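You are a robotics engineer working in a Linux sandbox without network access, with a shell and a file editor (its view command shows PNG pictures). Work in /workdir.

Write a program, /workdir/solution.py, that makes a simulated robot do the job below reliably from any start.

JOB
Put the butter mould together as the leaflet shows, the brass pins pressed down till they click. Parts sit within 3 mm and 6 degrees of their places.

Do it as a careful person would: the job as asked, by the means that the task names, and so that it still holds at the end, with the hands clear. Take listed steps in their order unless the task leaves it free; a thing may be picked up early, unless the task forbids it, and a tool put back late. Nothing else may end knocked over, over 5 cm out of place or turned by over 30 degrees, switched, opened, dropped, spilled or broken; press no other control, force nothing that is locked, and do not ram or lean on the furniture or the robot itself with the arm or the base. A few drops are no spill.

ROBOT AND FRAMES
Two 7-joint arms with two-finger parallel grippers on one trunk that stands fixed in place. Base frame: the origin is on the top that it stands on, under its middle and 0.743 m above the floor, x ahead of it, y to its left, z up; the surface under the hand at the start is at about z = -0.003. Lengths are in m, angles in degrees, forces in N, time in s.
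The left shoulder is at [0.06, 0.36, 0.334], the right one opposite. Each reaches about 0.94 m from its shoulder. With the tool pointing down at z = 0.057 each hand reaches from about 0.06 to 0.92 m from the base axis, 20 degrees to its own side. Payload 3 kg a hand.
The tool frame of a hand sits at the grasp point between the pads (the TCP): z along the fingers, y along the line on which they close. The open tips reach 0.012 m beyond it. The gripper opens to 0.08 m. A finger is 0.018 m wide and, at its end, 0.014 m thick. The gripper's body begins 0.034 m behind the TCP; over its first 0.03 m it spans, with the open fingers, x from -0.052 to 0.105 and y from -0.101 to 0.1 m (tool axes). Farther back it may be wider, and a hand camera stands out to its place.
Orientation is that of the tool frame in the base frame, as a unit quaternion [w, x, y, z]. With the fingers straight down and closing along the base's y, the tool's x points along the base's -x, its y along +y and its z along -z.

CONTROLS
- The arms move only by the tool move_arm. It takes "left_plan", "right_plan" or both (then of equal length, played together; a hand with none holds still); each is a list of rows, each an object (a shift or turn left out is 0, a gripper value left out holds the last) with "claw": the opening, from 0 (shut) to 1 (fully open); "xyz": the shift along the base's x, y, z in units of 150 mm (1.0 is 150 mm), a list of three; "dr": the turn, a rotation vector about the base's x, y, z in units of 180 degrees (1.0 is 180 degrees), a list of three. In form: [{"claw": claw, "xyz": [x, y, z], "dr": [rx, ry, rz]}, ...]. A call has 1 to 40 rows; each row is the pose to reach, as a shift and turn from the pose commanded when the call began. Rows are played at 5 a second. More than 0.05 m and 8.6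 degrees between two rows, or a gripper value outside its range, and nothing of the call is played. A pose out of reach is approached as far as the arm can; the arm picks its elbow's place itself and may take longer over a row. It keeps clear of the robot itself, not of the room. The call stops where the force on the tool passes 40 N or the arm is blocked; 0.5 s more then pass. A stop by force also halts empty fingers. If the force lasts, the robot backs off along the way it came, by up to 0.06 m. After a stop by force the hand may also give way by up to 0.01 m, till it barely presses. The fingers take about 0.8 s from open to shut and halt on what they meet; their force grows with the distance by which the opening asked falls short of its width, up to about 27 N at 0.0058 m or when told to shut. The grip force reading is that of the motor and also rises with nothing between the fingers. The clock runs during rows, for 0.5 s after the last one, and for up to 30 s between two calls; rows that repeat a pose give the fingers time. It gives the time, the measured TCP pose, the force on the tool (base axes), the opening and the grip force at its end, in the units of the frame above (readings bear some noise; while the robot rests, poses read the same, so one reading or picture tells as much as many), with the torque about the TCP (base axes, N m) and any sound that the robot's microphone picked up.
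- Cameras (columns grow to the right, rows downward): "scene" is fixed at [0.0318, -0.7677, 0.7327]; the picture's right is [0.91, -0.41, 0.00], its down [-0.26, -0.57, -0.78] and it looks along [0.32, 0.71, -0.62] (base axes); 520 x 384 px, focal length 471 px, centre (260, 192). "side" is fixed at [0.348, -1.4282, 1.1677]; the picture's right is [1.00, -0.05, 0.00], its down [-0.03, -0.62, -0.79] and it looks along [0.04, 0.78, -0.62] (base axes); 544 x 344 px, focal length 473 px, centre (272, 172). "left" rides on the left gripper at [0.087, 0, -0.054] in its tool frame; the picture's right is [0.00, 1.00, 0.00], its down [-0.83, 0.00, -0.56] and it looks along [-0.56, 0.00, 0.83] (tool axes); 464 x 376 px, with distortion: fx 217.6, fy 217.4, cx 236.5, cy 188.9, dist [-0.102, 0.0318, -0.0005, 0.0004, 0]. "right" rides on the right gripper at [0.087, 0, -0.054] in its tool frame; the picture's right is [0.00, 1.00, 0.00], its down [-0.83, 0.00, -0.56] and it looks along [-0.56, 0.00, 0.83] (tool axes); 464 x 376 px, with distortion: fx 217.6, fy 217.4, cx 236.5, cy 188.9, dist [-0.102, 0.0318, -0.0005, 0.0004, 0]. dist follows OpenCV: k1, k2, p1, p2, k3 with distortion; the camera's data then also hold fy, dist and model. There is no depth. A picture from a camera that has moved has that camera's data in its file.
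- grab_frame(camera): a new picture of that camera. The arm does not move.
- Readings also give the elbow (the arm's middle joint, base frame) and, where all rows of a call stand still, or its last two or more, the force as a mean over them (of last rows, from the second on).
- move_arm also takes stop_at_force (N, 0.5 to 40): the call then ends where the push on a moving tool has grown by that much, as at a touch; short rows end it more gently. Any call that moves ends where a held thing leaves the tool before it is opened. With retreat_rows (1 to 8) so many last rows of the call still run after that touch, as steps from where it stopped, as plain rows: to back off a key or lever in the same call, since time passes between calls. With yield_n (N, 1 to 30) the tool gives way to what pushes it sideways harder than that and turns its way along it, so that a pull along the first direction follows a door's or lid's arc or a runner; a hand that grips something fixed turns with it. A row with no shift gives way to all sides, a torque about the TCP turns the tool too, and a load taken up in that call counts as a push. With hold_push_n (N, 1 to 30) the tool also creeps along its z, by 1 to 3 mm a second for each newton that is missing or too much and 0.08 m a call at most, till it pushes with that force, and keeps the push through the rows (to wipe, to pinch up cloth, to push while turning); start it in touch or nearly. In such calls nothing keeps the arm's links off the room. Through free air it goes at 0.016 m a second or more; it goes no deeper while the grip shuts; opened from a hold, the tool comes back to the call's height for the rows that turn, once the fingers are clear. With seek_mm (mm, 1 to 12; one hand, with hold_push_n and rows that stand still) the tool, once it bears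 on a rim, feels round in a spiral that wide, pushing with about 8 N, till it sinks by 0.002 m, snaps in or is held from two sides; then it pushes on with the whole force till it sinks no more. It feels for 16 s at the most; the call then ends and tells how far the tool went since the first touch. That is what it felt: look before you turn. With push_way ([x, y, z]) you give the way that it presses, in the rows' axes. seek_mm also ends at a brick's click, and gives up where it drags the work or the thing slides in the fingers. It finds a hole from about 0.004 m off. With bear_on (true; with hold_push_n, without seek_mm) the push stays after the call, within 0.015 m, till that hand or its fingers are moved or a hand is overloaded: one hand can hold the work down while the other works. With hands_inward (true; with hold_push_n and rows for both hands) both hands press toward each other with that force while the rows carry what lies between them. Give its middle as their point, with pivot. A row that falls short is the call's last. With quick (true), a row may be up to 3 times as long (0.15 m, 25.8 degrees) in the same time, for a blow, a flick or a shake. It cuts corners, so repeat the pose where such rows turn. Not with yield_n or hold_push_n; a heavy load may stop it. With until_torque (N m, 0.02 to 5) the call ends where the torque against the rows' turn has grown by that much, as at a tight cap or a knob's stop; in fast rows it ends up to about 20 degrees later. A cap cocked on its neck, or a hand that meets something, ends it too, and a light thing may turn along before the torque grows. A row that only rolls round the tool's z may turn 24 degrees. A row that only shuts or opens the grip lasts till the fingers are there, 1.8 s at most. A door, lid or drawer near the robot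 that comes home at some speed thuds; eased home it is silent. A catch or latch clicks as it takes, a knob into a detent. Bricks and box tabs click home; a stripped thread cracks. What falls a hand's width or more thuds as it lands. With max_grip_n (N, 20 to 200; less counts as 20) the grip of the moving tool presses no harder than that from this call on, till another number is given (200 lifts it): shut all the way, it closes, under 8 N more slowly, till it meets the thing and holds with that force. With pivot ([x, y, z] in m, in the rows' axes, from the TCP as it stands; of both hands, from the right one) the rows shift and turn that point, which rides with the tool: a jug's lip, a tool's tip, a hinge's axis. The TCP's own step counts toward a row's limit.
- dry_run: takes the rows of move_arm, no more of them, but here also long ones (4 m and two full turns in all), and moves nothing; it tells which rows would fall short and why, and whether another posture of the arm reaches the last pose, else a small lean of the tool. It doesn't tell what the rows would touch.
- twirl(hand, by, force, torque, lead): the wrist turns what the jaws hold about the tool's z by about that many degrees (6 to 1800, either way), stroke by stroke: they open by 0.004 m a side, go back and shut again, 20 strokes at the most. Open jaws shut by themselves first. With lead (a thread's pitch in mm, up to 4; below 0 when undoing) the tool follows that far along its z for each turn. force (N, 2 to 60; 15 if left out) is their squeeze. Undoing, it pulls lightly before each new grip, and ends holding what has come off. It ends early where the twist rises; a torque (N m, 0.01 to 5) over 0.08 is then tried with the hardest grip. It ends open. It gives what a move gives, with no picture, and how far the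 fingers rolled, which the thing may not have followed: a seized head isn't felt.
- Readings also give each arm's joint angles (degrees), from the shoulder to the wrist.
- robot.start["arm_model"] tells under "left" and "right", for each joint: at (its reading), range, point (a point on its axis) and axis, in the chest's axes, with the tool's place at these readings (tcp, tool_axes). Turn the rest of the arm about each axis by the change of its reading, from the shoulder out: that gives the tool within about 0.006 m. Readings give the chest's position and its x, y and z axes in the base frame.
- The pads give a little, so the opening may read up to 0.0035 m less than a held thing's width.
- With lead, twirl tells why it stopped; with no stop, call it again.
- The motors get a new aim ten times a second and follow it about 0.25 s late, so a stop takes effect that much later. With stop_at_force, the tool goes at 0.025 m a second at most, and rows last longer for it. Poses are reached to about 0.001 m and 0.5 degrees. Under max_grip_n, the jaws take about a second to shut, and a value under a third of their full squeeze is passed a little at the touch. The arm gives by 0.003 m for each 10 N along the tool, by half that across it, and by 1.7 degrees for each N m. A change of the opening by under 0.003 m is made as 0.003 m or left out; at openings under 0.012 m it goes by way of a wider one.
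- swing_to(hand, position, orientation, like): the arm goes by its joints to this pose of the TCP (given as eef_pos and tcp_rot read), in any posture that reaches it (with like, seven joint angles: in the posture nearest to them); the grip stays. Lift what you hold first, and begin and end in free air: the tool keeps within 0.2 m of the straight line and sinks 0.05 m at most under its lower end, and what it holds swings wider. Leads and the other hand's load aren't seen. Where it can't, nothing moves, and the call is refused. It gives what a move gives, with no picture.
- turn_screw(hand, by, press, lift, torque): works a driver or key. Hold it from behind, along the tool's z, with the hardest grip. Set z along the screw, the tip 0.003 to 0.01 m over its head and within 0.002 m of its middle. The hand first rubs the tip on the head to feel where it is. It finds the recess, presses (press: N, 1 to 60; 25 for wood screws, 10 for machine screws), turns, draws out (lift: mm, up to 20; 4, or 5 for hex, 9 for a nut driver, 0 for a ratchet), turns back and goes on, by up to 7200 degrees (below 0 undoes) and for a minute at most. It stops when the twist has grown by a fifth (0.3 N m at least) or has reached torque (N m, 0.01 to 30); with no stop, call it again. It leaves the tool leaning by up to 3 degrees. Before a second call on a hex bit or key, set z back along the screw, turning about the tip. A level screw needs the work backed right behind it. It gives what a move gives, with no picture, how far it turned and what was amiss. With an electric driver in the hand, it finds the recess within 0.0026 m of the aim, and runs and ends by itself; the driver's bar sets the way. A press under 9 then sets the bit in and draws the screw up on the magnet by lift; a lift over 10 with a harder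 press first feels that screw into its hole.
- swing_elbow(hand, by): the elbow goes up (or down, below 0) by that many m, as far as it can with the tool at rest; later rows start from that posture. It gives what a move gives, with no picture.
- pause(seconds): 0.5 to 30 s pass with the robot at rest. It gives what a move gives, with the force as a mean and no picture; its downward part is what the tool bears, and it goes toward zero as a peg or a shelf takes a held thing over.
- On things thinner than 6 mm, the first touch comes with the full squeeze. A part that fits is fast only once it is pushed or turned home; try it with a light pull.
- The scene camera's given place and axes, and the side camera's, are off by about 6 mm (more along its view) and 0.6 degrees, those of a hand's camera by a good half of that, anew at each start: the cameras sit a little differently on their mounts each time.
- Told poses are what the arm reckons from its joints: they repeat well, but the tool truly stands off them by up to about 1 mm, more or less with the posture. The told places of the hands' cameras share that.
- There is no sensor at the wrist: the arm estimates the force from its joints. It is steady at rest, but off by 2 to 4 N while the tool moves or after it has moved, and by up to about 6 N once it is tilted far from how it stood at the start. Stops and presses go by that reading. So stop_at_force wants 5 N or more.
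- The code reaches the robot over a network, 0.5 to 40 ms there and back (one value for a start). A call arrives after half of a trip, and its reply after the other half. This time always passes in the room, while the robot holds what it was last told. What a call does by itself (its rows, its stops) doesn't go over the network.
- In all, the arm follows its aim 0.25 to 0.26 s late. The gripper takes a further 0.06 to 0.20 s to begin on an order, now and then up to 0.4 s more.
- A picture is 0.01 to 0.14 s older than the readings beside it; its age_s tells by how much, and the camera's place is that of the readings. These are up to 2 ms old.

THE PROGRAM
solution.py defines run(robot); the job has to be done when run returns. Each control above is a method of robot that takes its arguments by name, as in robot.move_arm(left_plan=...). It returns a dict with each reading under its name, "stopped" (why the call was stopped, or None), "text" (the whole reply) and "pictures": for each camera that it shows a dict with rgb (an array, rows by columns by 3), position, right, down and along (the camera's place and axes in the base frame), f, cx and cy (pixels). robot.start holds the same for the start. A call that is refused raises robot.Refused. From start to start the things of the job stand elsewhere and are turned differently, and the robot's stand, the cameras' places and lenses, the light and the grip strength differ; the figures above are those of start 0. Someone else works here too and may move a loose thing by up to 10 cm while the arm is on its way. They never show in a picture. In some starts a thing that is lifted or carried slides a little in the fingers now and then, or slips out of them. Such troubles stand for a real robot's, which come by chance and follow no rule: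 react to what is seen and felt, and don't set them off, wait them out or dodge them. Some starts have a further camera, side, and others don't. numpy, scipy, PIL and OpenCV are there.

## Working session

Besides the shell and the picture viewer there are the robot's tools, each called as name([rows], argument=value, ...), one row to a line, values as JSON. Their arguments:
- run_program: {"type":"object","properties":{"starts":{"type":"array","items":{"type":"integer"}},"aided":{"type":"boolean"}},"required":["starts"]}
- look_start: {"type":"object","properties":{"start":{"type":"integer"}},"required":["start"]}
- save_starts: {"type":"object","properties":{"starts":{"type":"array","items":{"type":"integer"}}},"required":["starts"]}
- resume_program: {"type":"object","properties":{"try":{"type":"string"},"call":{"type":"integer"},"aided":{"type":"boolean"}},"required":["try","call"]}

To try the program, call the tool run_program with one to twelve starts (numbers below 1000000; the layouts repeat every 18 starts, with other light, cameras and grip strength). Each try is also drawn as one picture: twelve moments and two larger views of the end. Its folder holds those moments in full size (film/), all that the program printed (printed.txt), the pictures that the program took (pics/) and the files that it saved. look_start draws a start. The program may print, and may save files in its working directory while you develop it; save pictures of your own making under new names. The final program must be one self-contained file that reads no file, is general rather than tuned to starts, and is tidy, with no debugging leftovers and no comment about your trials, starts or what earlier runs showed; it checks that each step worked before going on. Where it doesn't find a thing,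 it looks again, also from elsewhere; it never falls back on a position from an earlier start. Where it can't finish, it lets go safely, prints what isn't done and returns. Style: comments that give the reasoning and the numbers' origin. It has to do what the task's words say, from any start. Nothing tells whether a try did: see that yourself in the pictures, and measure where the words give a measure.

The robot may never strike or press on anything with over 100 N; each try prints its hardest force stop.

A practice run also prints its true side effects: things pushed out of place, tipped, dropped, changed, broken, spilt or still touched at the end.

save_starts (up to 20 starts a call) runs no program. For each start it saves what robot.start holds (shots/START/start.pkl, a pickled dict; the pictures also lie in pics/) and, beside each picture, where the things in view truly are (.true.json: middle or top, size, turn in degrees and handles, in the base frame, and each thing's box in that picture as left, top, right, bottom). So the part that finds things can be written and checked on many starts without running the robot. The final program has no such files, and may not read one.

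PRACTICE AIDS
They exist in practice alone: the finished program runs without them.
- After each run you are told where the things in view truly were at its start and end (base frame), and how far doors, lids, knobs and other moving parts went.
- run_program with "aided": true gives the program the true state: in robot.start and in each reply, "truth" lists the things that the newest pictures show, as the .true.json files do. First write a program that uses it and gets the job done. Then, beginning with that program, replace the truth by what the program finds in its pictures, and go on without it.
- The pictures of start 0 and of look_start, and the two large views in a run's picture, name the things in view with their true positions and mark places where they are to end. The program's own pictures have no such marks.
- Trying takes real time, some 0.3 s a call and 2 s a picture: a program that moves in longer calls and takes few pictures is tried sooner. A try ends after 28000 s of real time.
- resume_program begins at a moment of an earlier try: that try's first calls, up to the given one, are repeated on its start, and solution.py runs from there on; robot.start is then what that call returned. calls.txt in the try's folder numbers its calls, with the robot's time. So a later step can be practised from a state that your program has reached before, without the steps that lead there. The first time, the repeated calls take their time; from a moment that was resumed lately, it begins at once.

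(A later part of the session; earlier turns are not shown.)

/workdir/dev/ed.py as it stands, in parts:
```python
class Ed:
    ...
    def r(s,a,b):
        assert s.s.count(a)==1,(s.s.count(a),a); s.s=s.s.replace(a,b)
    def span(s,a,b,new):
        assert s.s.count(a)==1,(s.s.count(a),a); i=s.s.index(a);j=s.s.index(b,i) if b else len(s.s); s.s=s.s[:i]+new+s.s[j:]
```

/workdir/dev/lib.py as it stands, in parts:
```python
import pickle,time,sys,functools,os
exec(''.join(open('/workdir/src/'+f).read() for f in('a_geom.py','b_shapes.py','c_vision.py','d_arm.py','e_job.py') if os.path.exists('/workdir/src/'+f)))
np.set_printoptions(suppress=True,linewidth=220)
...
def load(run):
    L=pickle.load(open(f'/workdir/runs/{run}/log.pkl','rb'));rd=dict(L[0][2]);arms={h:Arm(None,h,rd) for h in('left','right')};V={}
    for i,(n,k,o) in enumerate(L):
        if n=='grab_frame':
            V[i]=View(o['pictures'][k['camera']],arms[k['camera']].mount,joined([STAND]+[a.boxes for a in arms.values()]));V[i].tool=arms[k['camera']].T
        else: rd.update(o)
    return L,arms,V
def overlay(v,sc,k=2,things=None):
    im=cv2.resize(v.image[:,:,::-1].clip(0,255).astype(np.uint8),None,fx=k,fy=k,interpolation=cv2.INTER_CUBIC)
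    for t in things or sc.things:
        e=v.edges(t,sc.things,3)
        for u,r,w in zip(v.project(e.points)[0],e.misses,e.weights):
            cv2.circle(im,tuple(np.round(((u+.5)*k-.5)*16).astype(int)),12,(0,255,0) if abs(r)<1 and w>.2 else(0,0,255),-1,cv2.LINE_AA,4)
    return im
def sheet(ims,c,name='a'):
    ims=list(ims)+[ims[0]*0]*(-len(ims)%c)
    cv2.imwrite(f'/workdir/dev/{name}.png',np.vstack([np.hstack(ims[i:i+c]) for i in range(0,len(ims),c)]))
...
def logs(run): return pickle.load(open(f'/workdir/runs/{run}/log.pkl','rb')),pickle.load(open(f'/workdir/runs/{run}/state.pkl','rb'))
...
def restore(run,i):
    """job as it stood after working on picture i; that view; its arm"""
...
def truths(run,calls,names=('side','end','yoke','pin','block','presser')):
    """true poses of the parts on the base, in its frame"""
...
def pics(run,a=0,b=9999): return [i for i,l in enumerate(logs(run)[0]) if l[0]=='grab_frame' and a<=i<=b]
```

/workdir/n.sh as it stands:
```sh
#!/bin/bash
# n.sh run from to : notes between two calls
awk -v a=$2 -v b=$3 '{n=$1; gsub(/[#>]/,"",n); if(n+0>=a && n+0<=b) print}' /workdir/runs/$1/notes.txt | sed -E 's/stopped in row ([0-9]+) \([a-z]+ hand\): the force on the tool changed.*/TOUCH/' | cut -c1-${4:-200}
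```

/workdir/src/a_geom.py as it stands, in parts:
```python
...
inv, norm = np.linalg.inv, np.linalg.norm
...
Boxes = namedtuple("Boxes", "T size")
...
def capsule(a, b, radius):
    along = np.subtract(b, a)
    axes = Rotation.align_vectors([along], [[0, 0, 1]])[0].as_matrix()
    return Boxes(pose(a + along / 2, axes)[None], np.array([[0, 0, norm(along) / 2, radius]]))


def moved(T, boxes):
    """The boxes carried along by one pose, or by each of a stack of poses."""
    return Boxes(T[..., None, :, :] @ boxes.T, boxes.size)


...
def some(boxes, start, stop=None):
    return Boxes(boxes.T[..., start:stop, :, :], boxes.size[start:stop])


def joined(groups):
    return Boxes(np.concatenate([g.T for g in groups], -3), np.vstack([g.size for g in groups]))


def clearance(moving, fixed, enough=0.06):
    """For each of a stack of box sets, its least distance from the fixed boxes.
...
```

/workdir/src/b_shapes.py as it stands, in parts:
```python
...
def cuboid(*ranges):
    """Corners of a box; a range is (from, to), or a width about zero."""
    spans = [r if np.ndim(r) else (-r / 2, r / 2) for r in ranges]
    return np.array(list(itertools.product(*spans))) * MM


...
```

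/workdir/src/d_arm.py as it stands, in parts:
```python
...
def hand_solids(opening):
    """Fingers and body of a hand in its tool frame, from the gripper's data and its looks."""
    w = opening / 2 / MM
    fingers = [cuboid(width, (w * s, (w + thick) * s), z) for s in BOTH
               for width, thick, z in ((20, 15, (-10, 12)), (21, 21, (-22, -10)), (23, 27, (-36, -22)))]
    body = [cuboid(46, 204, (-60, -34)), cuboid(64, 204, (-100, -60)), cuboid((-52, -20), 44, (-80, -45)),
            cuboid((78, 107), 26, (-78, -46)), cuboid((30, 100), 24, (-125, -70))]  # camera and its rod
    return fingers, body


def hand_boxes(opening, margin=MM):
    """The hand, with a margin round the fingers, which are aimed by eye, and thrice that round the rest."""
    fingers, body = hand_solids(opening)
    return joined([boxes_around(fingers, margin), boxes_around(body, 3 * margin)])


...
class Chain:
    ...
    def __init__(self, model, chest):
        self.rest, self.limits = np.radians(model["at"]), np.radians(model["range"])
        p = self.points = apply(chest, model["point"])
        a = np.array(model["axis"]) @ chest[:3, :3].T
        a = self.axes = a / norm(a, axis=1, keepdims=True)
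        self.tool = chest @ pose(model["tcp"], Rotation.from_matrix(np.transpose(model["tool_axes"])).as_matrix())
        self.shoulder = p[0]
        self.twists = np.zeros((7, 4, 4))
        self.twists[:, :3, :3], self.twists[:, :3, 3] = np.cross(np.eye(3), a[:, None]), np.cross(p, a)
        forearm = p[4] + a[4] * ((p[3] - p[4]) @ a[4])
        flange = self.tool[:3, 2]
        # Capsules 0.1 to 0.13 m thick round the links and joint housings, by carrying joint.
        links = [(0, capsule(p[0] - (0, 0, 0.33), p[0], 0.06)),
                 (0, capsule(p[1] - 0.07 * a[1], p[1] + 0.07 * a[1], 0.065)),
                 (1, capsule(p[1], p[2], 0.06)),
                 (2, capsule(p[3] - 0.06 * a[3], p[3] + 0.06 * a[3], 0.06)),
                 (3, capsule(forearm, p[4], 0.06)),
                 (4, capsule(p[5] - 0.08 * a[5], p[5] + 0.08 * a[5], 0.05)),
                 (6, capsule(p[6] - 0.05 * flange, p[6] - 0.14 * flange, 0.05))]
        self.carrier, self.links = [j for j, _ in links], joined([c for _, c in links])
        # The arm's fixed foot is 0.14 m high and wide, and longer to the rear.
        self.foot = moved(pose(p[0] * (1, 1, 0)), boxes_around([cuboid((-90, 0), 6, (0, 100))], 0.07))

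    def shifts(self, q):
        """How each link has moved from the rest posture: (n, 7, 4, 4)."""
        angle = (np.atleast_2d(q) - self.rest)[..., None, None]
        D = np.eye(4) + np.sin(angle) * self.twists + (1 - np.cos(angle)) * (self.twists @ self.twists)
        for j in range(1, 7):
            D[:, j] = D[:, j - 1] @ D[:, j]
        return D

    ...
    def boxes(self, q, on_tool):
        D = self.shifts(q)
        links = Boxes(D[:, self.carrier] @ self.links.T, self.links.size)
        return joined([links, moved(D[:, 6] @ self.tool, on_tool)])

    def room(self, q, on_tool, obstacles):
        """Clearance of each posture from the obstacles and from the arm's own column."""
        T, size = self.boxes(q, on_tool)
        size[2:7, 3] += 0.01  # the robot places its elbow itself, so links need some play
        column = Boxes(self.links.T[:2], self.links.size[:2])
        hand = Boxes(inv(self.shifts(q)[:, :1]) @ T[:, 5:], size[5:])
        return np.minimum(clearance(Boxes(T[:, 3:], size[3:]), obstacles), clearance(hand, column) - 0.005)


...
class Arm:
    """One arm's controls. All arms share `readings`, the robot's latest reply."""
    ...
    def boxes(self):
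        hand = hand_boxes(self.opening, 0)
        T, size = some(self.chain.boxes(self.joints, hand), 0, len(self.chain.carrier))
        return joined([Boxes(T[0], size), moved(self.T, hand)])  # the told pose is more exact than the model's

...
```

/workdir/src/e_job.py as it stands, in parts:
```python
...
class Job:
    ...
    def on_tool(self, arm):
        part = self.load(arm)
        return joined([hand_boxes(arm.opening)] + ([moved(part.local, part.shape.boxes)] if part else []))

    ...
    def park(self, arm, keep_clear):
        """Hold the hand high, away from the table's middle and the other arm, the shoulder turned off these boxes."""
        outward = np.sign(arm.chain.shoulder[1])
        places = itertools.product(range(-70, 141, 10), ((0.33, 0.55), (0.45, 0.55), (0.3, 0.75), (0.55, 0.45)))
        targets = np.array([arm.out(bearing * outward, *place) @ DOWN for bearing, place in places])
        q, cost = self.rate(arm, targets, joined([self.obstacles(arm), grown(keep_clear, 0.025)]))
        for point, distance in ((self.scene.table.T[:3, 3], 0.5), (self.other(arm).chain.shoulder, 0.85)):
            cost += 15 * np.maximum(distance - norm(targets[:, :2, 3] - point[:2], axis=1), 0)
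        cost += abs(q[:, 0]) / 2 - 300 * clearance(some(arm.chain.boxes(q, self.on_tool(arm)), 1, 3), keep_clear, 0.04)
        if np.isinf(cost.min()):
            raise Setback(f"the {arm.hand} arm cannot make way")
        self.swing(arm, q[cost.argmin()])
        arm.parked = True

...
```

View /workdir/dev/a.png

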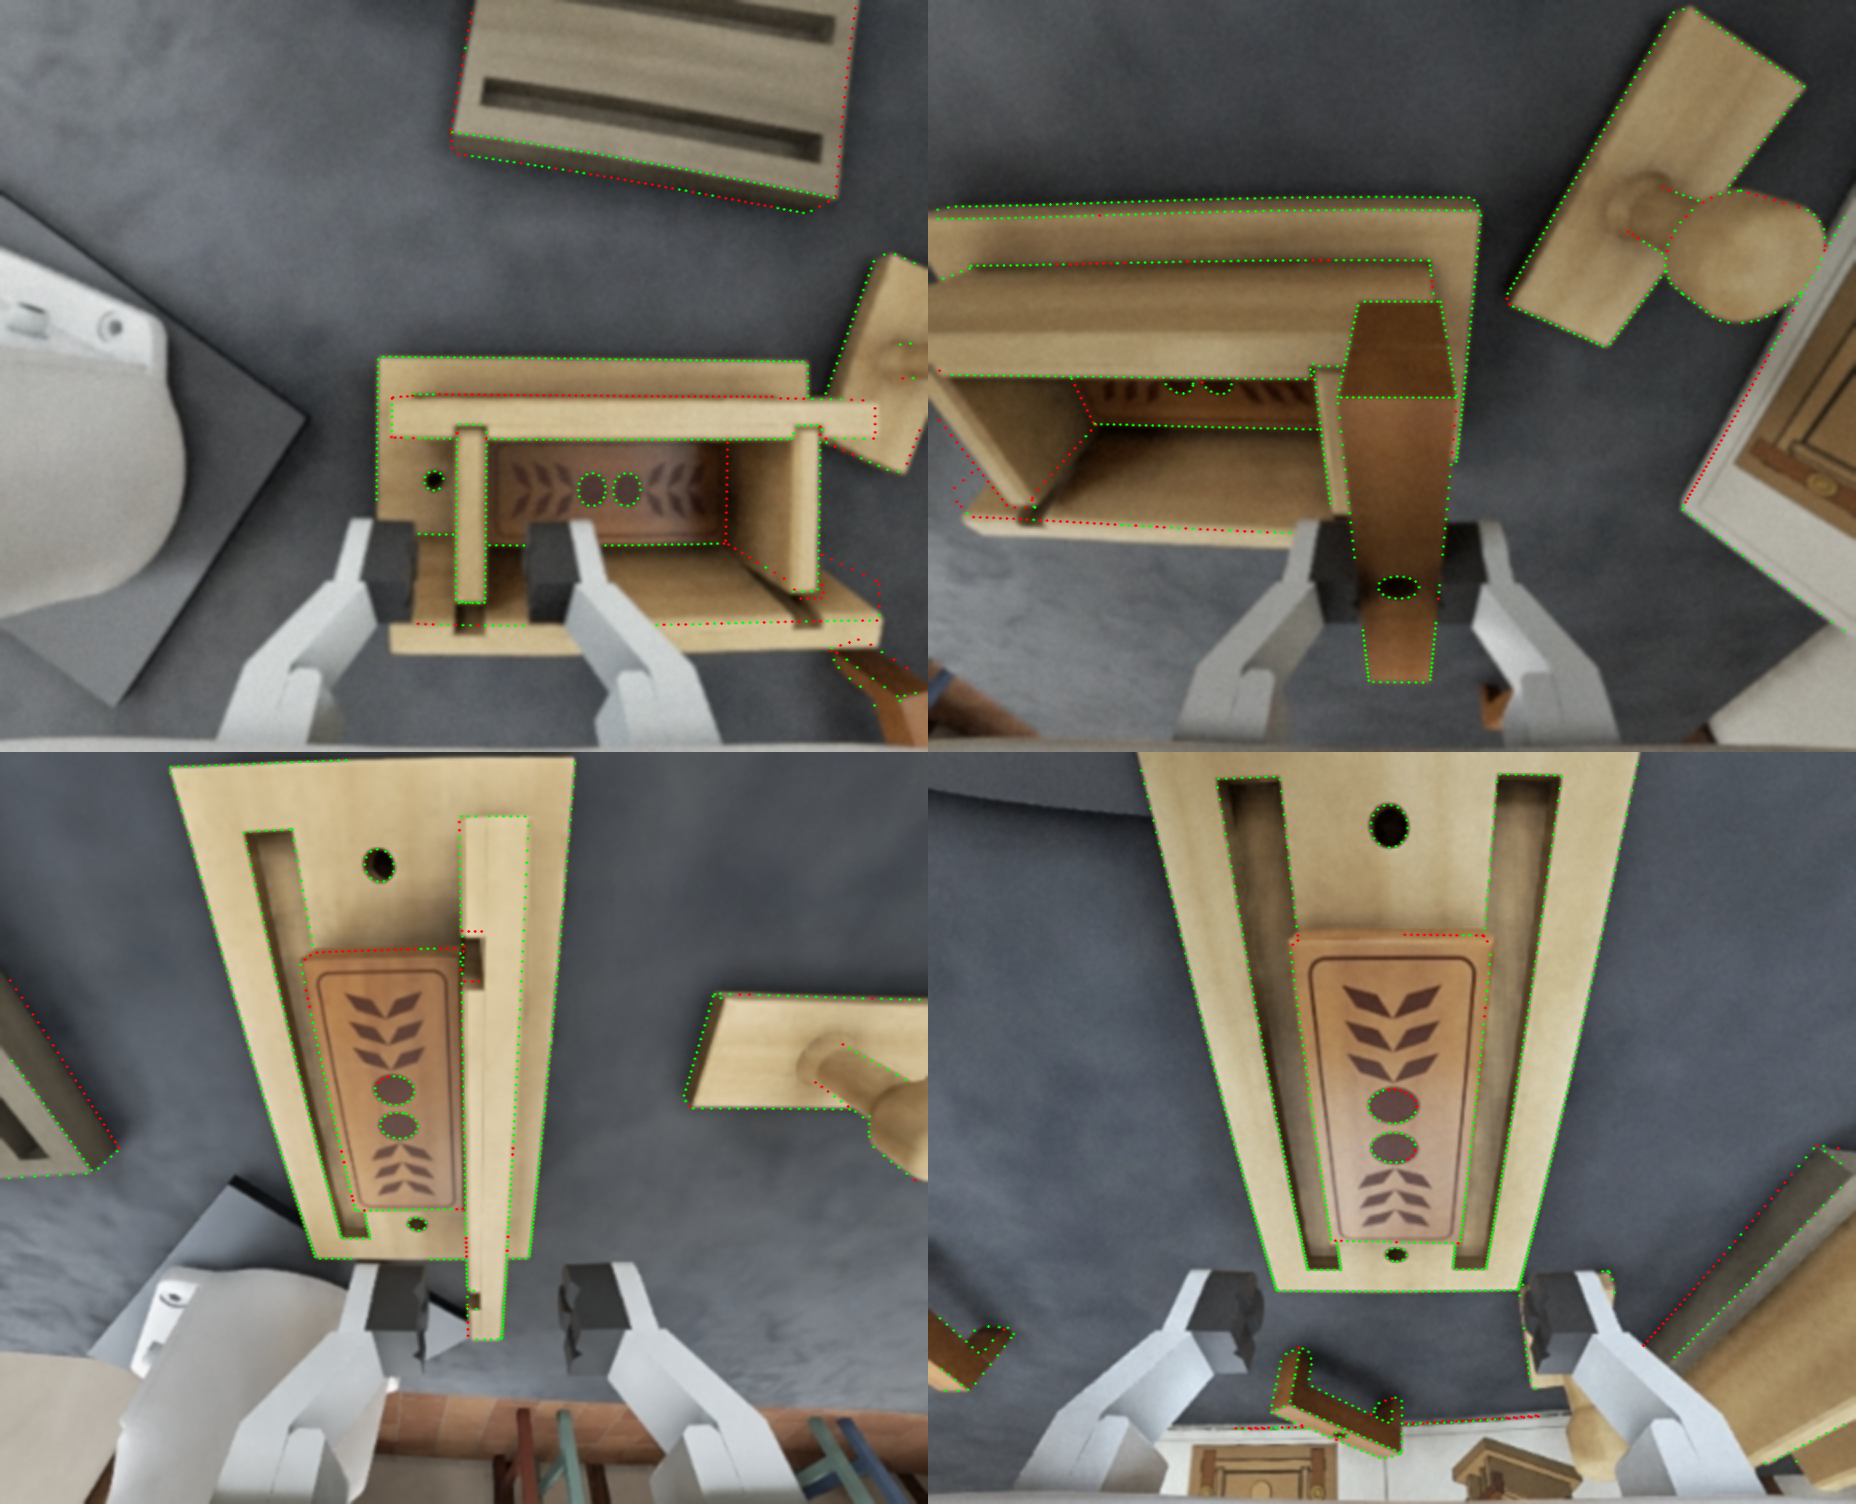

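```bash
cd /workdir && grep -E "^[0-9]+> (plan|short|seat|SETB|press)" runs/013_start17/notes.txt | cut -c1-150 | sed -n 7,30p; cd dev; python -c "
from lib import *
truths('013_start17',pics('013_start17',300,365),('yoke','pin'))"; cd ..;  grep -E "^[0-9]+> (plan|short|seat|SETB|press)" runs/013_start6/notes.txt | grep -A5 -m1 "plan.*brass" | cut -c1-150; grep -m3 -B3 REFUSED runs/013_start16/notes.txt | cut -c1-330 | head -9; grep -E "table|discover <leaf" runs/013_start16/notes.txt
```

```text
106> plan left <grooved off[-0.2 -0.1 0.2 0 0.1 0] err[0.1 0.1 -0.6 0.3 0]> 8.07 [-0.08 0 -0.032 0 0.873 0] TABLE [-0.12 -0.24 0]
132> short 0.43 <grooved off[-0.4 -0 -0.7 -0.1 -1.3 0.1] err[0.2 -0.3 -0 -0.4 0]>
135> plan right <grooved off[0 0 0 0 0 0] err[1.2 -0.4 -0.3 -0.5 0]> 0.00 [-0 0 -0.052 0 0 0] seat [0 0.033 0.014]
163> short -1.16 <grooved off[0.4 -0.1 1.2 -0.1 0.2 -0.2] err[0.7 -1 -1.5 0.4 0]>
167> seat <grooved off[-0.8 -0.3 -0.9 -0.1 0.4 -0.1] err[-0 -1 -1.3 0.3 0]> 0.69
168> plan left <end off[0.2 -0 0.4 0.2 0 0.1] err[0.1 -0.5 -0.1 -0.3 0]> 2.96 [-0 0 -0.046 0.192 0.192 -1.562] seat [0.06 0 0.022]
194> short -0.41 <end off[0.8 -0.2 -0.1 -0.3 -0.2 -0] err[0.7 -0.9 -0.6 0.5 0]>
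198> seat <end off[0.2 0.8 0.8 -0.4 0.1 -0.1] err[0.5 -0.6 0.8 -0.6 0]> 0.76
199> plan left <end off[-0 -0.3 -0.1 -0.1 -0.2 -0.1] err[-0.1 -0 -0.3 -0.4 0]> 10.64 [-0 0 -0.046 0.192 0.192 -1.562] TABLE [0.06 -0.33 0]
225> short -0.26 <end off[0.3 -0.4 0.9 -0.1 -0.5 -0.1] err[0.2 -0.6 -0.6 0.2 0]>
228> plan right <end off[0 0 0 0 0 0] err[-0.1 -1.1 -0.3 0.5 0]> 3.87 [-0 0.01 -0.057 0.546 -0.546 1.501] seat [-0.06 0 0.022]
256> short -0.44 <end off[-1.9 0.1 0.6 -0 -1.5 0.1] err[0.2 -0.7 0 -0.8 0]>
260> seat <end off[-0.4 0.1 -0.6 -0 -0.3 -0.1] err[2 0.3 0.1 -0.6 0]> 0.61
261> plan right <yoke off[1.9 3.7 -0.1 0 -0 -3.1] err[0.1 -0.9 -0.4 0.4 0]> 0.01 [-0 0 -0.034 -0 0 -1.571] seat [0.078 0 0.058]
286> short -0.50 <yoke off[-0.9 -0.3 0.1 -0.1 -0.3 -0.1] err[0.8 -1 -0.5 0.5 0]>
290> seat <yoke off[-0.2 -0.2 -0.2 0.2 -0.1 -0.2] err[0.7 -1.1 -0.1 0.4 0]> 0.92
291> plan right <yoke off[4.8 -1.7 0.1 -0 -0 0.1] err[0.8 -1.2 -0.2 -0.4 0]> 3.56 [-0 0.032 -0.037 0.369 -0.369 1.539] seat [-0.078 0 0.058]
317> short -0.79 <yoke off[-1.1 0.1 0.1 -0.1 -0.2 0.2] err[0.3 -0.5 -0.4 -0 0]>
321> seat <yoke off[-0.4 -0.2 -0.9 -0.4 0.1 -0.2] err[-0.1 -1.1 -0.8 0.2 0]> 0.91
322> plan left <brass off[-0.2 -0.3 0.1 -0.3 -0.4 -0] err[0.8 0.5 0.4 -0.6 0]> 1.17 [-0 0 -0.102 0.256 0.148 -2.082] seat [0.078 0 0.008]
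349> short 13.58 <brass off[3.3 0.2 -0.9 -0.1 1.3 -0.2] err[-0.8 0.3 0.2 0.2 1]>
356> short 13.92 <brass off[4.8 -0.1 -0.6 -0.2 2.2 0.3] err[-1 0.5 0.7 -0.3 1]>
363> short 86.28 <brass off[6.7 -0.1 -0.2 -0 3.7 -0.3] err[-2.2 2.5 0.5 0.1 6]>
370> short 15.21 <brass off[-1.5 0 -2.5 0.1 -1.5 -0.5] err[0.9 -0.5 1.1 0.4 0]>
309 yok(77 0 197 y0 t1) yok(-77 1 76 y-1 t0)
313 yok(78 -0 102 y0 t0) yok(-77 1 76 y-1 t0)
321 yok(78 -2 76 y-1 t0) yok(-78 2 76 y-1 t0)
328 yok(78 -2 76 y-1 t0) yok(-78 2 76 y-1 t0)
332 yok(78 -2 76 y-1 t0) yok(-78 2 76 y-1 t0)
341 yok(78 -2 76 y-1 t0) yok(-78 2 76 y-1 t0) pin(-79 1 182 y59 t0)
345 yok(78 -2 76 y-1 t0) yok(-78 2 76 y-1 t0) pin(-79 1 152 y59 t0)
352 yok(78 -2 76 y-1 t0) yok(-79 2 76 y-1 t0) pin(-79 2 152 y59 t1)
359 yok(78 -2 76 y-1 t0) yok(-82 1 76 y-1 t0) pin(-82 1 153 y60 t1)
348> plan left <brass off[0.1 -0.1 0 -0.1 0 -0] err[0.3 -0.1 -0.2 0.1 0]> 0.98 [-0 0 -0.102 0.319 -0.086 2.601] seat [-0.078 0 0.008]
376> short 4.09 <brass off[-1.2 0.4 1.2 0.5 0.4 0.7] err[0.3 -1.6 -1.7 -1.9 2]>
395> press False 4.44
397> SETBACK the left arm did not make the pin click
398> plan left <brass off[0 0 0 0 0 0] err[1.6 -1.2 -3.8 -1.8 2]> 0.00 [-0 0 -0.1 -0 0 -2.618] seat [0.078 0 0.008]
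404> SETBACK the left arm cannot reach down
119> seat <print off[-0.5 -0.4 -0.3 -0.1 -0.1 0] err[0.2 0.3 0 -0.2 0]> 0.80
  #120 move r 146.40 [223.5 225.1 196.5] [72 19 2 113 -2 48 -181] [-1.5 0.1 -0.3] 65.30  head pan, tilt: [29.3, 64.1] 
120> plan right <grooved off[0 -0.2 0.2 -0.1 -0.1 0] err[0.5 0.3 1.8 0.1 0]> 1.70 [0.034 0 -0.052 0 0 3.142] seat [0 -0.033 0.014]
121> REFUSED swing_to it found no way there; nothing moved
121> SETBACK the left arm was refused its swing
121> plan right <grooved off[0 -0.2 0.2 -0.1 -0.1 0] err[0.5 0.3 1.8 0.1 0]> 1.70 [0.034 0 -0.052 0 0 3.142] seat [0 -0.033 0.014]
122> REFUSED swing_to it found no way there; nothing moved
122> SETBACK the left arm was refused its swing
122> plan right <grooved off[0 -0.2 0.2 -0.1 -0.1 0] err[0.5 0.3 1.8 0.1 0]> 1.70 [0.034 0 -0.052 0 0 3.142] seat [0 -0.033 0.014]
15> table 0.51 [0.294 0.215 0 0 0 -0.017]
15> discover <leaflet off[3.7 27.1 2.6 -0 0 3.2] err[-18 -22.1 7.4 0.2 0]> 0.26 [0.26 0.06 0.05 0.04 0.08 0.21 0.07 0.24]
30> table 0.51 [0.294 0.215 0 0 0 -0.017]
30> discover <leaflet off[0.9 25.1 1.3 -0 0 3.3] err[-20.6 -8.9 6.1 0.3 0]> 0.26 [0.07 0.13 0.26 0.06 0.04 0.05 0.05 0.04]
45> table 0.52 [0.292 0.217 0 0 0 -0.009]
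45> discover <leaflet off[-6.8 0.6 0.4 0 0 2.6] err[-16.3 -43.3 5.2 0.1 0]> 0.24 [0.05 0.24 0.12 0.12 0.03 0.05 0.14 0.04]
60> table 0.50 [0.292 0.217 0 0 0 -0.009]
60> discover <leaflet off[-10.8 3.6 2.6 0.1 0 2.9] err[-19.8 4.4 7.3 0.4 0]> 0.38 [0.06 0.38 0.06 0.06 0.24 0.27 0.04 0.07]
74> table [0.294 0.215 0 0 0 -0.017]
```

```bash
cd /workdir && ./n.sh 013_start17 328 357 150 | cut -c1-140; ./n.sh 013_start6 376 396 150 | cut -c1-120 | awk 'NR<8||NR%3==0'; cd dev; python -c "
from lib import *
ims=[]
for r,i in(('013_start17',341),('013_start17',345),('013_start17',352)):
    j,v,a=restore(r,i);ims.append(overlay(v,j.scene,4)[500:1300,650:1250])
sheet(ims,3)
for s in (16,17,1):print({k:np.round(v['position'],2) for k,v in logs('013_start%d'%s)[0][0][2]['pictures'].items()})"
```

```text
328> track <short off[3.2 5.5 -0.5 0.1 -0 -2.1] err[0.3 -0.3 -0.8 -0.6 0]> 0.80 188
328> aim <brass off[0.2 0.2 0 -0.1 0.1 -0] err[1.2 -0.3 -0.1 -0.5 0]> 0.72 28
  #330 move l 454.30 [373.5 556.5 150.5] [-44 -4 13 152 -2 46 -9] [-1 -1.6 0.7] 36.00   
332> track <short off[2.9 6 -0.7 -0 -0 -2.1] err[0.2 0.2 -1 -0.6 0]> 0.70 244
332> aim <brass off[0.6 0.5 -0.2 0 -0.3 0] err[1.1 -0 -0.4 -0.6 0]> 0.75 47
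  #334 move l 457.10 [373.2 557.5 129.5] [-44 -0 12 152 -4 42 -8] [-0.4 -1.2 0.6] 36.00   
  #335 move l 458.80 [373.1 557.4 99.5] [-44 5 12 152 -6 37 -6] [-0.5 -1.9 -0.1] 36.00   
  #336 move l 459.90 [373.1 557.4 99.6] [-44 5 12 152 -6 37 -6] [-0.3 -2 0] 19.40   
  #337 move l 461.80 [372.5 557 129.6] [-43 -1 12 152 -3 42 -8] [-0.2 -1.6 -2.4] 19.40   
  #338 move l 463.70 [372.4 557 219.8] [-42 -14 11 149 0 58 -11] [-0.4 -1.7 -2.4] 19.40   
  #339 swin l 466.60 [307.2 166.4 222.8] [32 -24 8 159 1 59 -12] [-0.2 0.6 -0.4] 19.40   
341> held <brass off[1.2 0.2 -1.5 -0.1 0 -0.2] err[-0.2 0.3 0.4 0.6 0]> 0.69 0.65
341> track <base off[-5.6 2.9 0.2 -0 0 -0.1] err[0.1 -0.6 -0.2 -0.6 0]> 0.86 583
  #343 move l 469.60 [307.3 166.6 193.8] [31 -20 8 160 0 53 -11] [-1.3 -0.3 -1.1] 19.40   
345> held <brass off[3.3 0.2 -0.9 -0.1 1.3 -0.2] err[-0.9 1 1 0.3 0]> 0.66 0.63
345> track <base off[-5.7 3 0.1 0 -0 -0.1] err[0 -0.5 -0.3 -0.6 0]> 0.85 601
  #347 move l 472.50 [307.1 166.8 192.9] [31 -21 8 161 1 52 -11] [-0.9 0 -0.9] 19.40   
  #348 move l 473.20 [307.1 167 193.7] [32 -21 8 161 1 52 -12] [-1.5 0.1 -0.8] 19.40   
  #349 move l 479.40 [306.6 165.9 114.8] [30 -7 9 164 -2 35 -9] [0.2 -0.2 -0.1] 19.40 TOUCH
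349> short 13.58 <brass off[3.3 0.2 -0.9 -0.1 1.3 -0.2] err[-0.8 0.3 0.2 0.2 1]>
  #350 move l 481.50 [306.6 166.5 193.6] [31 -21 8 162 1 52 -12] [-0.3 -0.9 -1.5] 19.40   
352> held <brass off[4.8 -0.1 -0.6 -0.2 2.2 0.3] err[-1.2 1.2 1 -0.3 1]> 0.64 0.64
352> track <base off[-4.4 1.7 0.4 0.1 0 -0.1] err[1.1 -2 0.1 -0.6 0]> 0.74 603
  #354 move l 486.20 [308.6 164.6 193.7] [31 -21 8 162 1 51 -12] [-0.5 -0.6 -1.5] 19.40   
  #355 move l 486.90 [307.7 165.5 193.5] [31 -21 8 162 1 51 -12] [-0.1 -1.1 -1.4] 19.40   
  #356 move l 493.10 [309.5 165.2 115.3] [30 -7 10 164 -2 34 -9] [0 0.2 0.5] 19.40 TOUCH
356> short 13.92 <brass off[4.8 -0.1 -0.6 -0.2 2.2 0.3] err[-1 0.5 0.7 -0.3 1]>
  #357 move l 495.20 [308.1 165.5 193] [31 -21 9 162 2 51 -12] [-0.4 -0.4 -2.5] 19.40   
  #376 move l 496.30 [154.2 -237.5 107.5] [76 26 4 126 -5 14 2] [-1.4 -0.7 0.8] 19.20 TOUCH
376> short 4.09 <brass off[-1.2 0.4 1.2 0.5 0.4 0.7] err[0.3 -1.6 -1.7 -1.9 2]>
  #377 move l 497.20 [154.2 -237.5 107.4] [76 26 4 126 -5 14 2] [-1.4 -0.6 0.7] 35.20   
  #378 move l 499.10 [154.6 -236.8 167.5] [75 18 6 126 -4 21 1] [-0.6 -2.4 -1.1] 35.20   
  #379 move l 500.20 [154.6 -236.8 167.5] [75 18 6 126 -4 21 1] [-0.6 -2.4 -1] 0.00   
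  #380 move l 501.60 [155.1 -244.5 133.8] [75 23 5 124 -5 18 2] [-2.7 -1.2 -0.8] 0.00   
  #381 move l 503.80 [156.3 -244 125.7] [75 24 5 124 -6 17 2] [-2.5 -1.5 -0.6] 0.00 TOUCH
  #383 move l 505.60 [155.9 -243.9 125.6] [76 24 5 125 -6 17 2] [-2.9 -1.7 5.9] 0.00   
  #386 move l 508.30 [156.6 -244.7 124.6] [76 24 5 124 -6 16 2] [-2.7 -1.3 11.8] 0.00   
  #389 move l 511.00 [156.3 -245.8 124.1] [76 25 5 124 -6 16 2] [-2.2 -0.6 13.5] 0.00   
  #392 move l 513.70 [156.3 -245.7 124.1] [76 25 5 124 -6 16 2] [-2.2 -0.6 13.5] 0.00   
  #395 move l 516.40 [156.3 -245.7 124.1] [76 25 5 124 -6 16 2] [-2.2 -0.6 13.5] 0.00   
{'scene': array([-0.1 ,  0.03,  0.89]), 'right': array([0.47, 0.05, 0.29]), 'left': array([-0.02,  0.78,  0.39]), 'side': array([ 0.34, -0.59,  0.65])}
{'scene': array([0.63, 0.7 , 0.87]), 'right': array([0.45, 0.06, 0.34]), 'left': array([0.27, 0.51, 0.38]), 'side': array([-0.05, -0.27,  0.93])}
{'scene': array([-0.28,  0.01,  0.85]), 'right': array([ 0.44, -0.37,  0.35]), 'left': array([0.46, 0.13, 0.32]), 'side': array([ 0.43, -0.81,  0.85])}
```

View /workdir/dev/a.png

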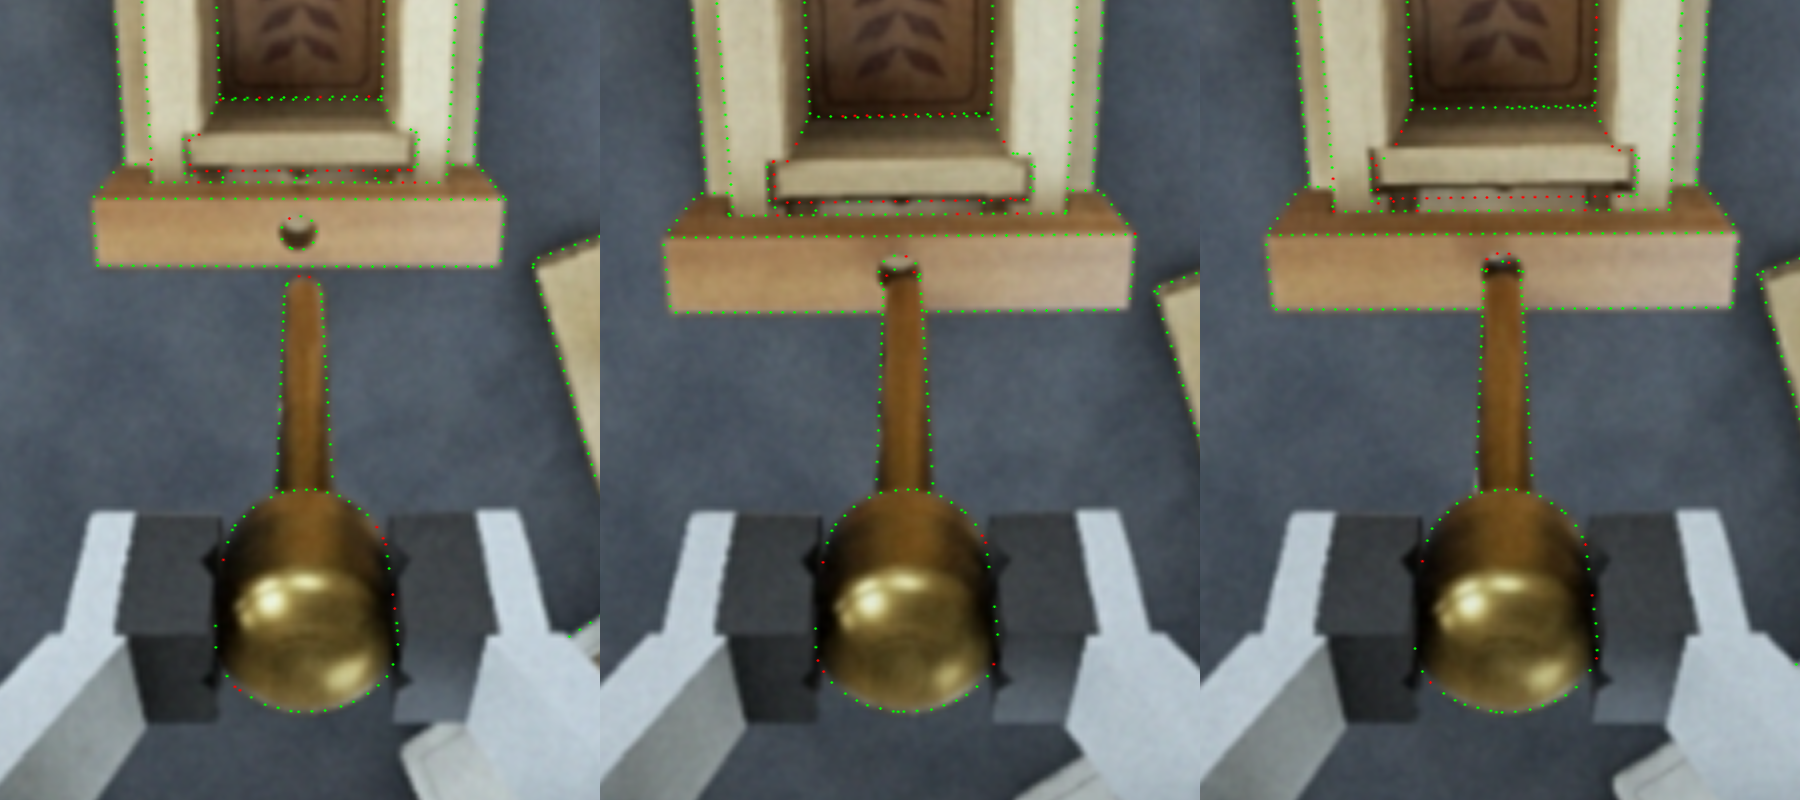

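```bash
cd /workdir/dev && cat > e6.py <<'EOF'
from ed import Ed
with Ed('d_arm.py') as e:
    e.r('''    body = [cuboid(46, 204, (-60, -34)), cuboid(64, 204, (-100, -60)), cuboid((-52, -20), 44, (-80, -45)),
''','''    body = [cuboid(46, 204, (-60, -34)), cuboid(64, 204, (-100, -60)), cuboid((-52, -20), 44, (-80, -45)),
            cuboid((-95, -30), 46, (-150, -103)),  # the wrist's handle
''')
    e.r('''                 (1, capsule(p[1], p[2], 0.06)),''','''                 (0, capsule(p[0] - (0, 0, 0.14), p[0] - 0.075 * left, 0.055)),
                 (1, capsule(p[1], p[2], 0.06)),
                 (1, capsule(p[1] + 0.075 * left, (p[1] + p[2]) / 2, 0.055)),''')
    e.r('''        flange = self.tool[:3, 2]
''','''        flange, left = self.tool[:3, 2], a[1] * np.sign(np.cross(a[1], p[4] - p[1])[2] * -1)
''')
    e.span('        T, size = self.boxes(q, on_tool)\n        size[2:7','@cache','''        boxes = self.boxes(q, on_tool)
        boxes.size[5:9, 3] += 0.01  # the robot places its elbow itself, so the outer links need some play
        T, size = some(boxes, 7)
        column = clearance(Boxes(inv(self.shifts(q)[:, :1]) @ T, size), some(self.links, 0, 3))
        return np.minimum(clearance(some(boxes, 5), obstacles), column - 0.005)


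''')
with Ed('e_job.py') as e:
    e.r("self.on_tool(arm)), 1, 3), keep_clear","self.on_tool(arm)), 1, 5), keep_clear")
EOF
python e6.py; cat > g2.py <<'EOF'
from lib import *
import collections
E=pickle.load(open('guardE.pkl','rb'))
rd,out=pickle.load(open('../runs/012_start0/guard.pkl','rb'));L,R=[Arm(None,h,rd) for h in('left','right')]
print(L.chain.axes[1].round(2),R.chain.axes[1].round(2))
hb=hand_boxes(.08,0)
res=collections.defaultdict(list)
for kind,why,q,T in E:
    if kind=='stand' or not -160<np.degrees(q[6])<95 or abs(q[4])>1:continue
    B=R.chain.boxes(q,hb)
    col=some(L.boxes,0,5) if 'other' in why else L.chain.foot if kind=='other' else joined([some(Boxes(B.T[0],B.size),0,5),R.chain.foot])
    best=min((clearance(some(B,k,k+1),some(col,j,j+1),1.)[0],k,j) for k in range(7,len(B.size)) for j in range(len(col.size)))
    res[kind,why[-4:],best[1] if best[1]<9 or best[1]>14 else 9,best[2]].append(best[0]*1000)
for k in sorted(res): print(k,len(res[k]),np.percentile(res[k],[0,10,50,90,100]).round())
EOF
python g2.py; cd ..; ./n.sh 013_start6 340 404 300 | grep -E "swin r|reach|short:" | head -5
```

```text
[0.14 0.99 0.  ] [-0.14  0.99  0.  ]
('other', ' arm', 7, 1) 29 [-39. -34. -12.   2.  18.]
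('other', ' arm', 7, 2) 4 [-29. -29. -23. -15. -14.]
('other', ' arm', 7, 3) 1 [-7. -7. -7. -7. -7.]
('other', ' arm', 8, 1) 24 [-6.  1.  4. 13. 17.]
('other', ' arm', 8, 2) 2 [-12. -11. -10.  -8.  -7.]
('other', ' arm', 15, 2) 1 [-16. -16. -16. -16. -16.]
('other', ' arm', 16, 1) 34 [-14. -10.   2.  12.  19.]
('other', ' arm', 16, 2) 16 [-34. -11.  -2.   5.   7.]
('other', ' arm', 17, 1) 4 [-9. -6.  2.  4.  4.]
('other', ' arm', 18, 0) 2 [-13. -12.  -8.  -3.  -2.]
('other', ' arm', 18, 1) 33 [-44. -40. -27.  -1.  45.]
('other', ' arm', 18, 2) 6 [-22. -17.  -1.   4.   5.]
('other', ' arm', 19, 0) 1 [2. 2. 2. 2. 2.]
('other', ' arm', 19, 1) 8 [-0. -0.  2. 12. 13.]
('other', ' arm', 19, 2) 2 [-12. -11. -10.  -8.  -8.]
('other', ' arm', 20, 1) 2 [-5. -5. -4. -4. -4.]
('other', ' arm', 20, 2) 2 [-16. -15. -11.  -7.  -6.]
('other', 'body', 8, 0) 1 [37. 37. 37. 37. 37.]
('other', 'body', 9, 0) 5 [25. 28. 37. 41. 43.]
('other', 'body', 15, 0) 14 [18. 20. 30. 33. 37.]
('other', 'body', 16, 0) 13 [ 11.  15.  22.  30. 161.]
('other', 'body', 17, 0) 5 [32. 32. 38. 41. 41.]
('other', 'body', 18, 0) 3 [ 9. 10. 13. 19. 21.]
('other', 'body', 19, 0) 4 [25. 26. 30. 36. 38.]
('own', 'body', 7, 1) 1 [13. 13. 13. 13. 13.]
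('own', 'body', 9, 5) 3 [27. 28. 30. 33. 33.]
('own', 'body', 15, 5) 1 [20. 20. 20. 20. 20.]
('own', 'body', 19, 0) 1 [31. 31. 31. 31. 31.]
('own', 'body', 19, 1) 6 [-36. -34. -18.  15.  21.]
  #349 swin r 455.20 [560 -359.9 420.4] [1 -11 -1 118 0 73 0] [0.1 1.4 0.4] 33.50   
  #350 swin r 457.10 [480.8 -713.8 450.1] [-30 -2 -9 104 -0 78 0] [2.4 1.8 1] 33.50   OFF [-40 -2 0 104 0 78 -0]
  #365 swin r 477.50 [-18.3 -802.8 549.9] [-97 -18 -3 106 -1 92 1] [0.1 -0.7 -0.4] 33.50   
  #399 swin r 528.30 [-360.6 -714.1 450] [-131 -3 -8 104 -0 78 0] [1.1 1.5 -0.6] 33.50   OFF [-140 -2 0 104 0 78 -0]
404> SETBACK the left arm cannot reach down
```

```bash
cd /workdir/dev && cat > g4.py <<'EOF'
from lib import *
E=pickle.load(open('guardE.pkl','rb'))
rd,out=pickle.load(open('../runs/012_start0/guard.pkl','rb'));L,R=[Arm(None,h,rd) for h in('left','right')]
hb=hand_boxes(.08,0);keep=[i for i in range(len(hb.size)) if i!=9];hb=Boxes(hb.T[keep],hb.size[keep])
S=[(why,q,T) for kind,why,q,T in E if kind=='other' and 'other' in why]
Ts=np.array([T for w,q,T in S]);Q=np.array([q for w,q,T in S]);sure=(-160<np.degrees(Q[:,6]))&(np.degrees(Q[:,6])<95)&(abs(Q[:,4])<1)
c=L.chain;p=c.points;a=c.axes;D=c.shifts(L.joints)[0]
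def col(s):return joined([moved(D[0],joined([capsule(p[0]-(0,0,.33),p[0],.06),capsule(p[1]-.07*a[1],p[1]+.07*a[1],.06),capsule(p[0]-(0,0,.14),p[0]-.075*s*a[1],.055)])),moved(D[1],joined([capsule(p[1],p[2],.06),capsule(p[1]+.075*s*a[1],(p[1]+p[2])/2,.055)]))])
DR=R.chain.shifts(Q);pr=R.chain.points;ar=R.chain.axes
fl=capsule(np.array([0,0,-.15]),(0,0,-.24),.047)
res=[]
for s in(1,-1):
    C=col(s);base=clearance(moved(Ts,joined([hb,fl])),C,1.)
    for lo,hi in((-.08,.08),(-.08,0.01),(-.01,.08)):
        w=np.where(sure,clearance(moved(DR[:,4],capsule(pr[5]+lo*ar[5],pr[5]+hi*ar[5],.05)),C,1.),1)
        for th,rho in itertools.product(range(90,271,15),(.04,.06,.08)):
            h=clearance(moved(Ts,capsule(np.array([0,0,-.13]),(rho*np.cos(np.radians(th)),rho*np.sin(np.radians(th)),-.13),.027)),C,1.)
            d=np.minimum(np.minimum(base,w),h)*1000;m=np.median(d);res.append((np.minimum(abs(d-m),25).mean(),s,lo,hi,th,rho,m,np.percentile(d[sure],[0,10,90,100]).round()))
res.sort(key=lambda r:r[0])
for r in res[:8]:print(*[np.round(x,2) for x in r])
print([ (np.round(r[:7],2)) for r in res if r[1]!=res[0][1]][0])
EOF
python g4.py
```

```text
9.77 -1 -0.08 0.01 225 0.04 12.7 [-15.  -1.  26.  90.]
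9.83 -1 -0.08 0.01 105 0.04 12.91 [-15.  -1.  26.  90.]
9.84 -1 -0.08 0.01 240 0.06 12.71 [-15.  -2.  26.  90.]
9.84 -1 -0.08 0.01 210 0.04 11.99 [-15.  -2.  26.  87.]
9.86 -1 -0.08 0.01 240 0.04 12.91 [-15.  -1.  26.  90.]
9.87 -1 -0.08 0.01 255 0.04 12.96 [-15.  -1.  26.  90.]
9.87 -1 -0.08 0.01 270 0.06 12.96 [-15.  -1.  26.  90.]
9.87 -1 -0.08 0.01 270 0.08 12.96 [-15.  -1.  26.  90.]
[ 10.53   1.    -0.08   0.01 225.     0.04  10.72]
```

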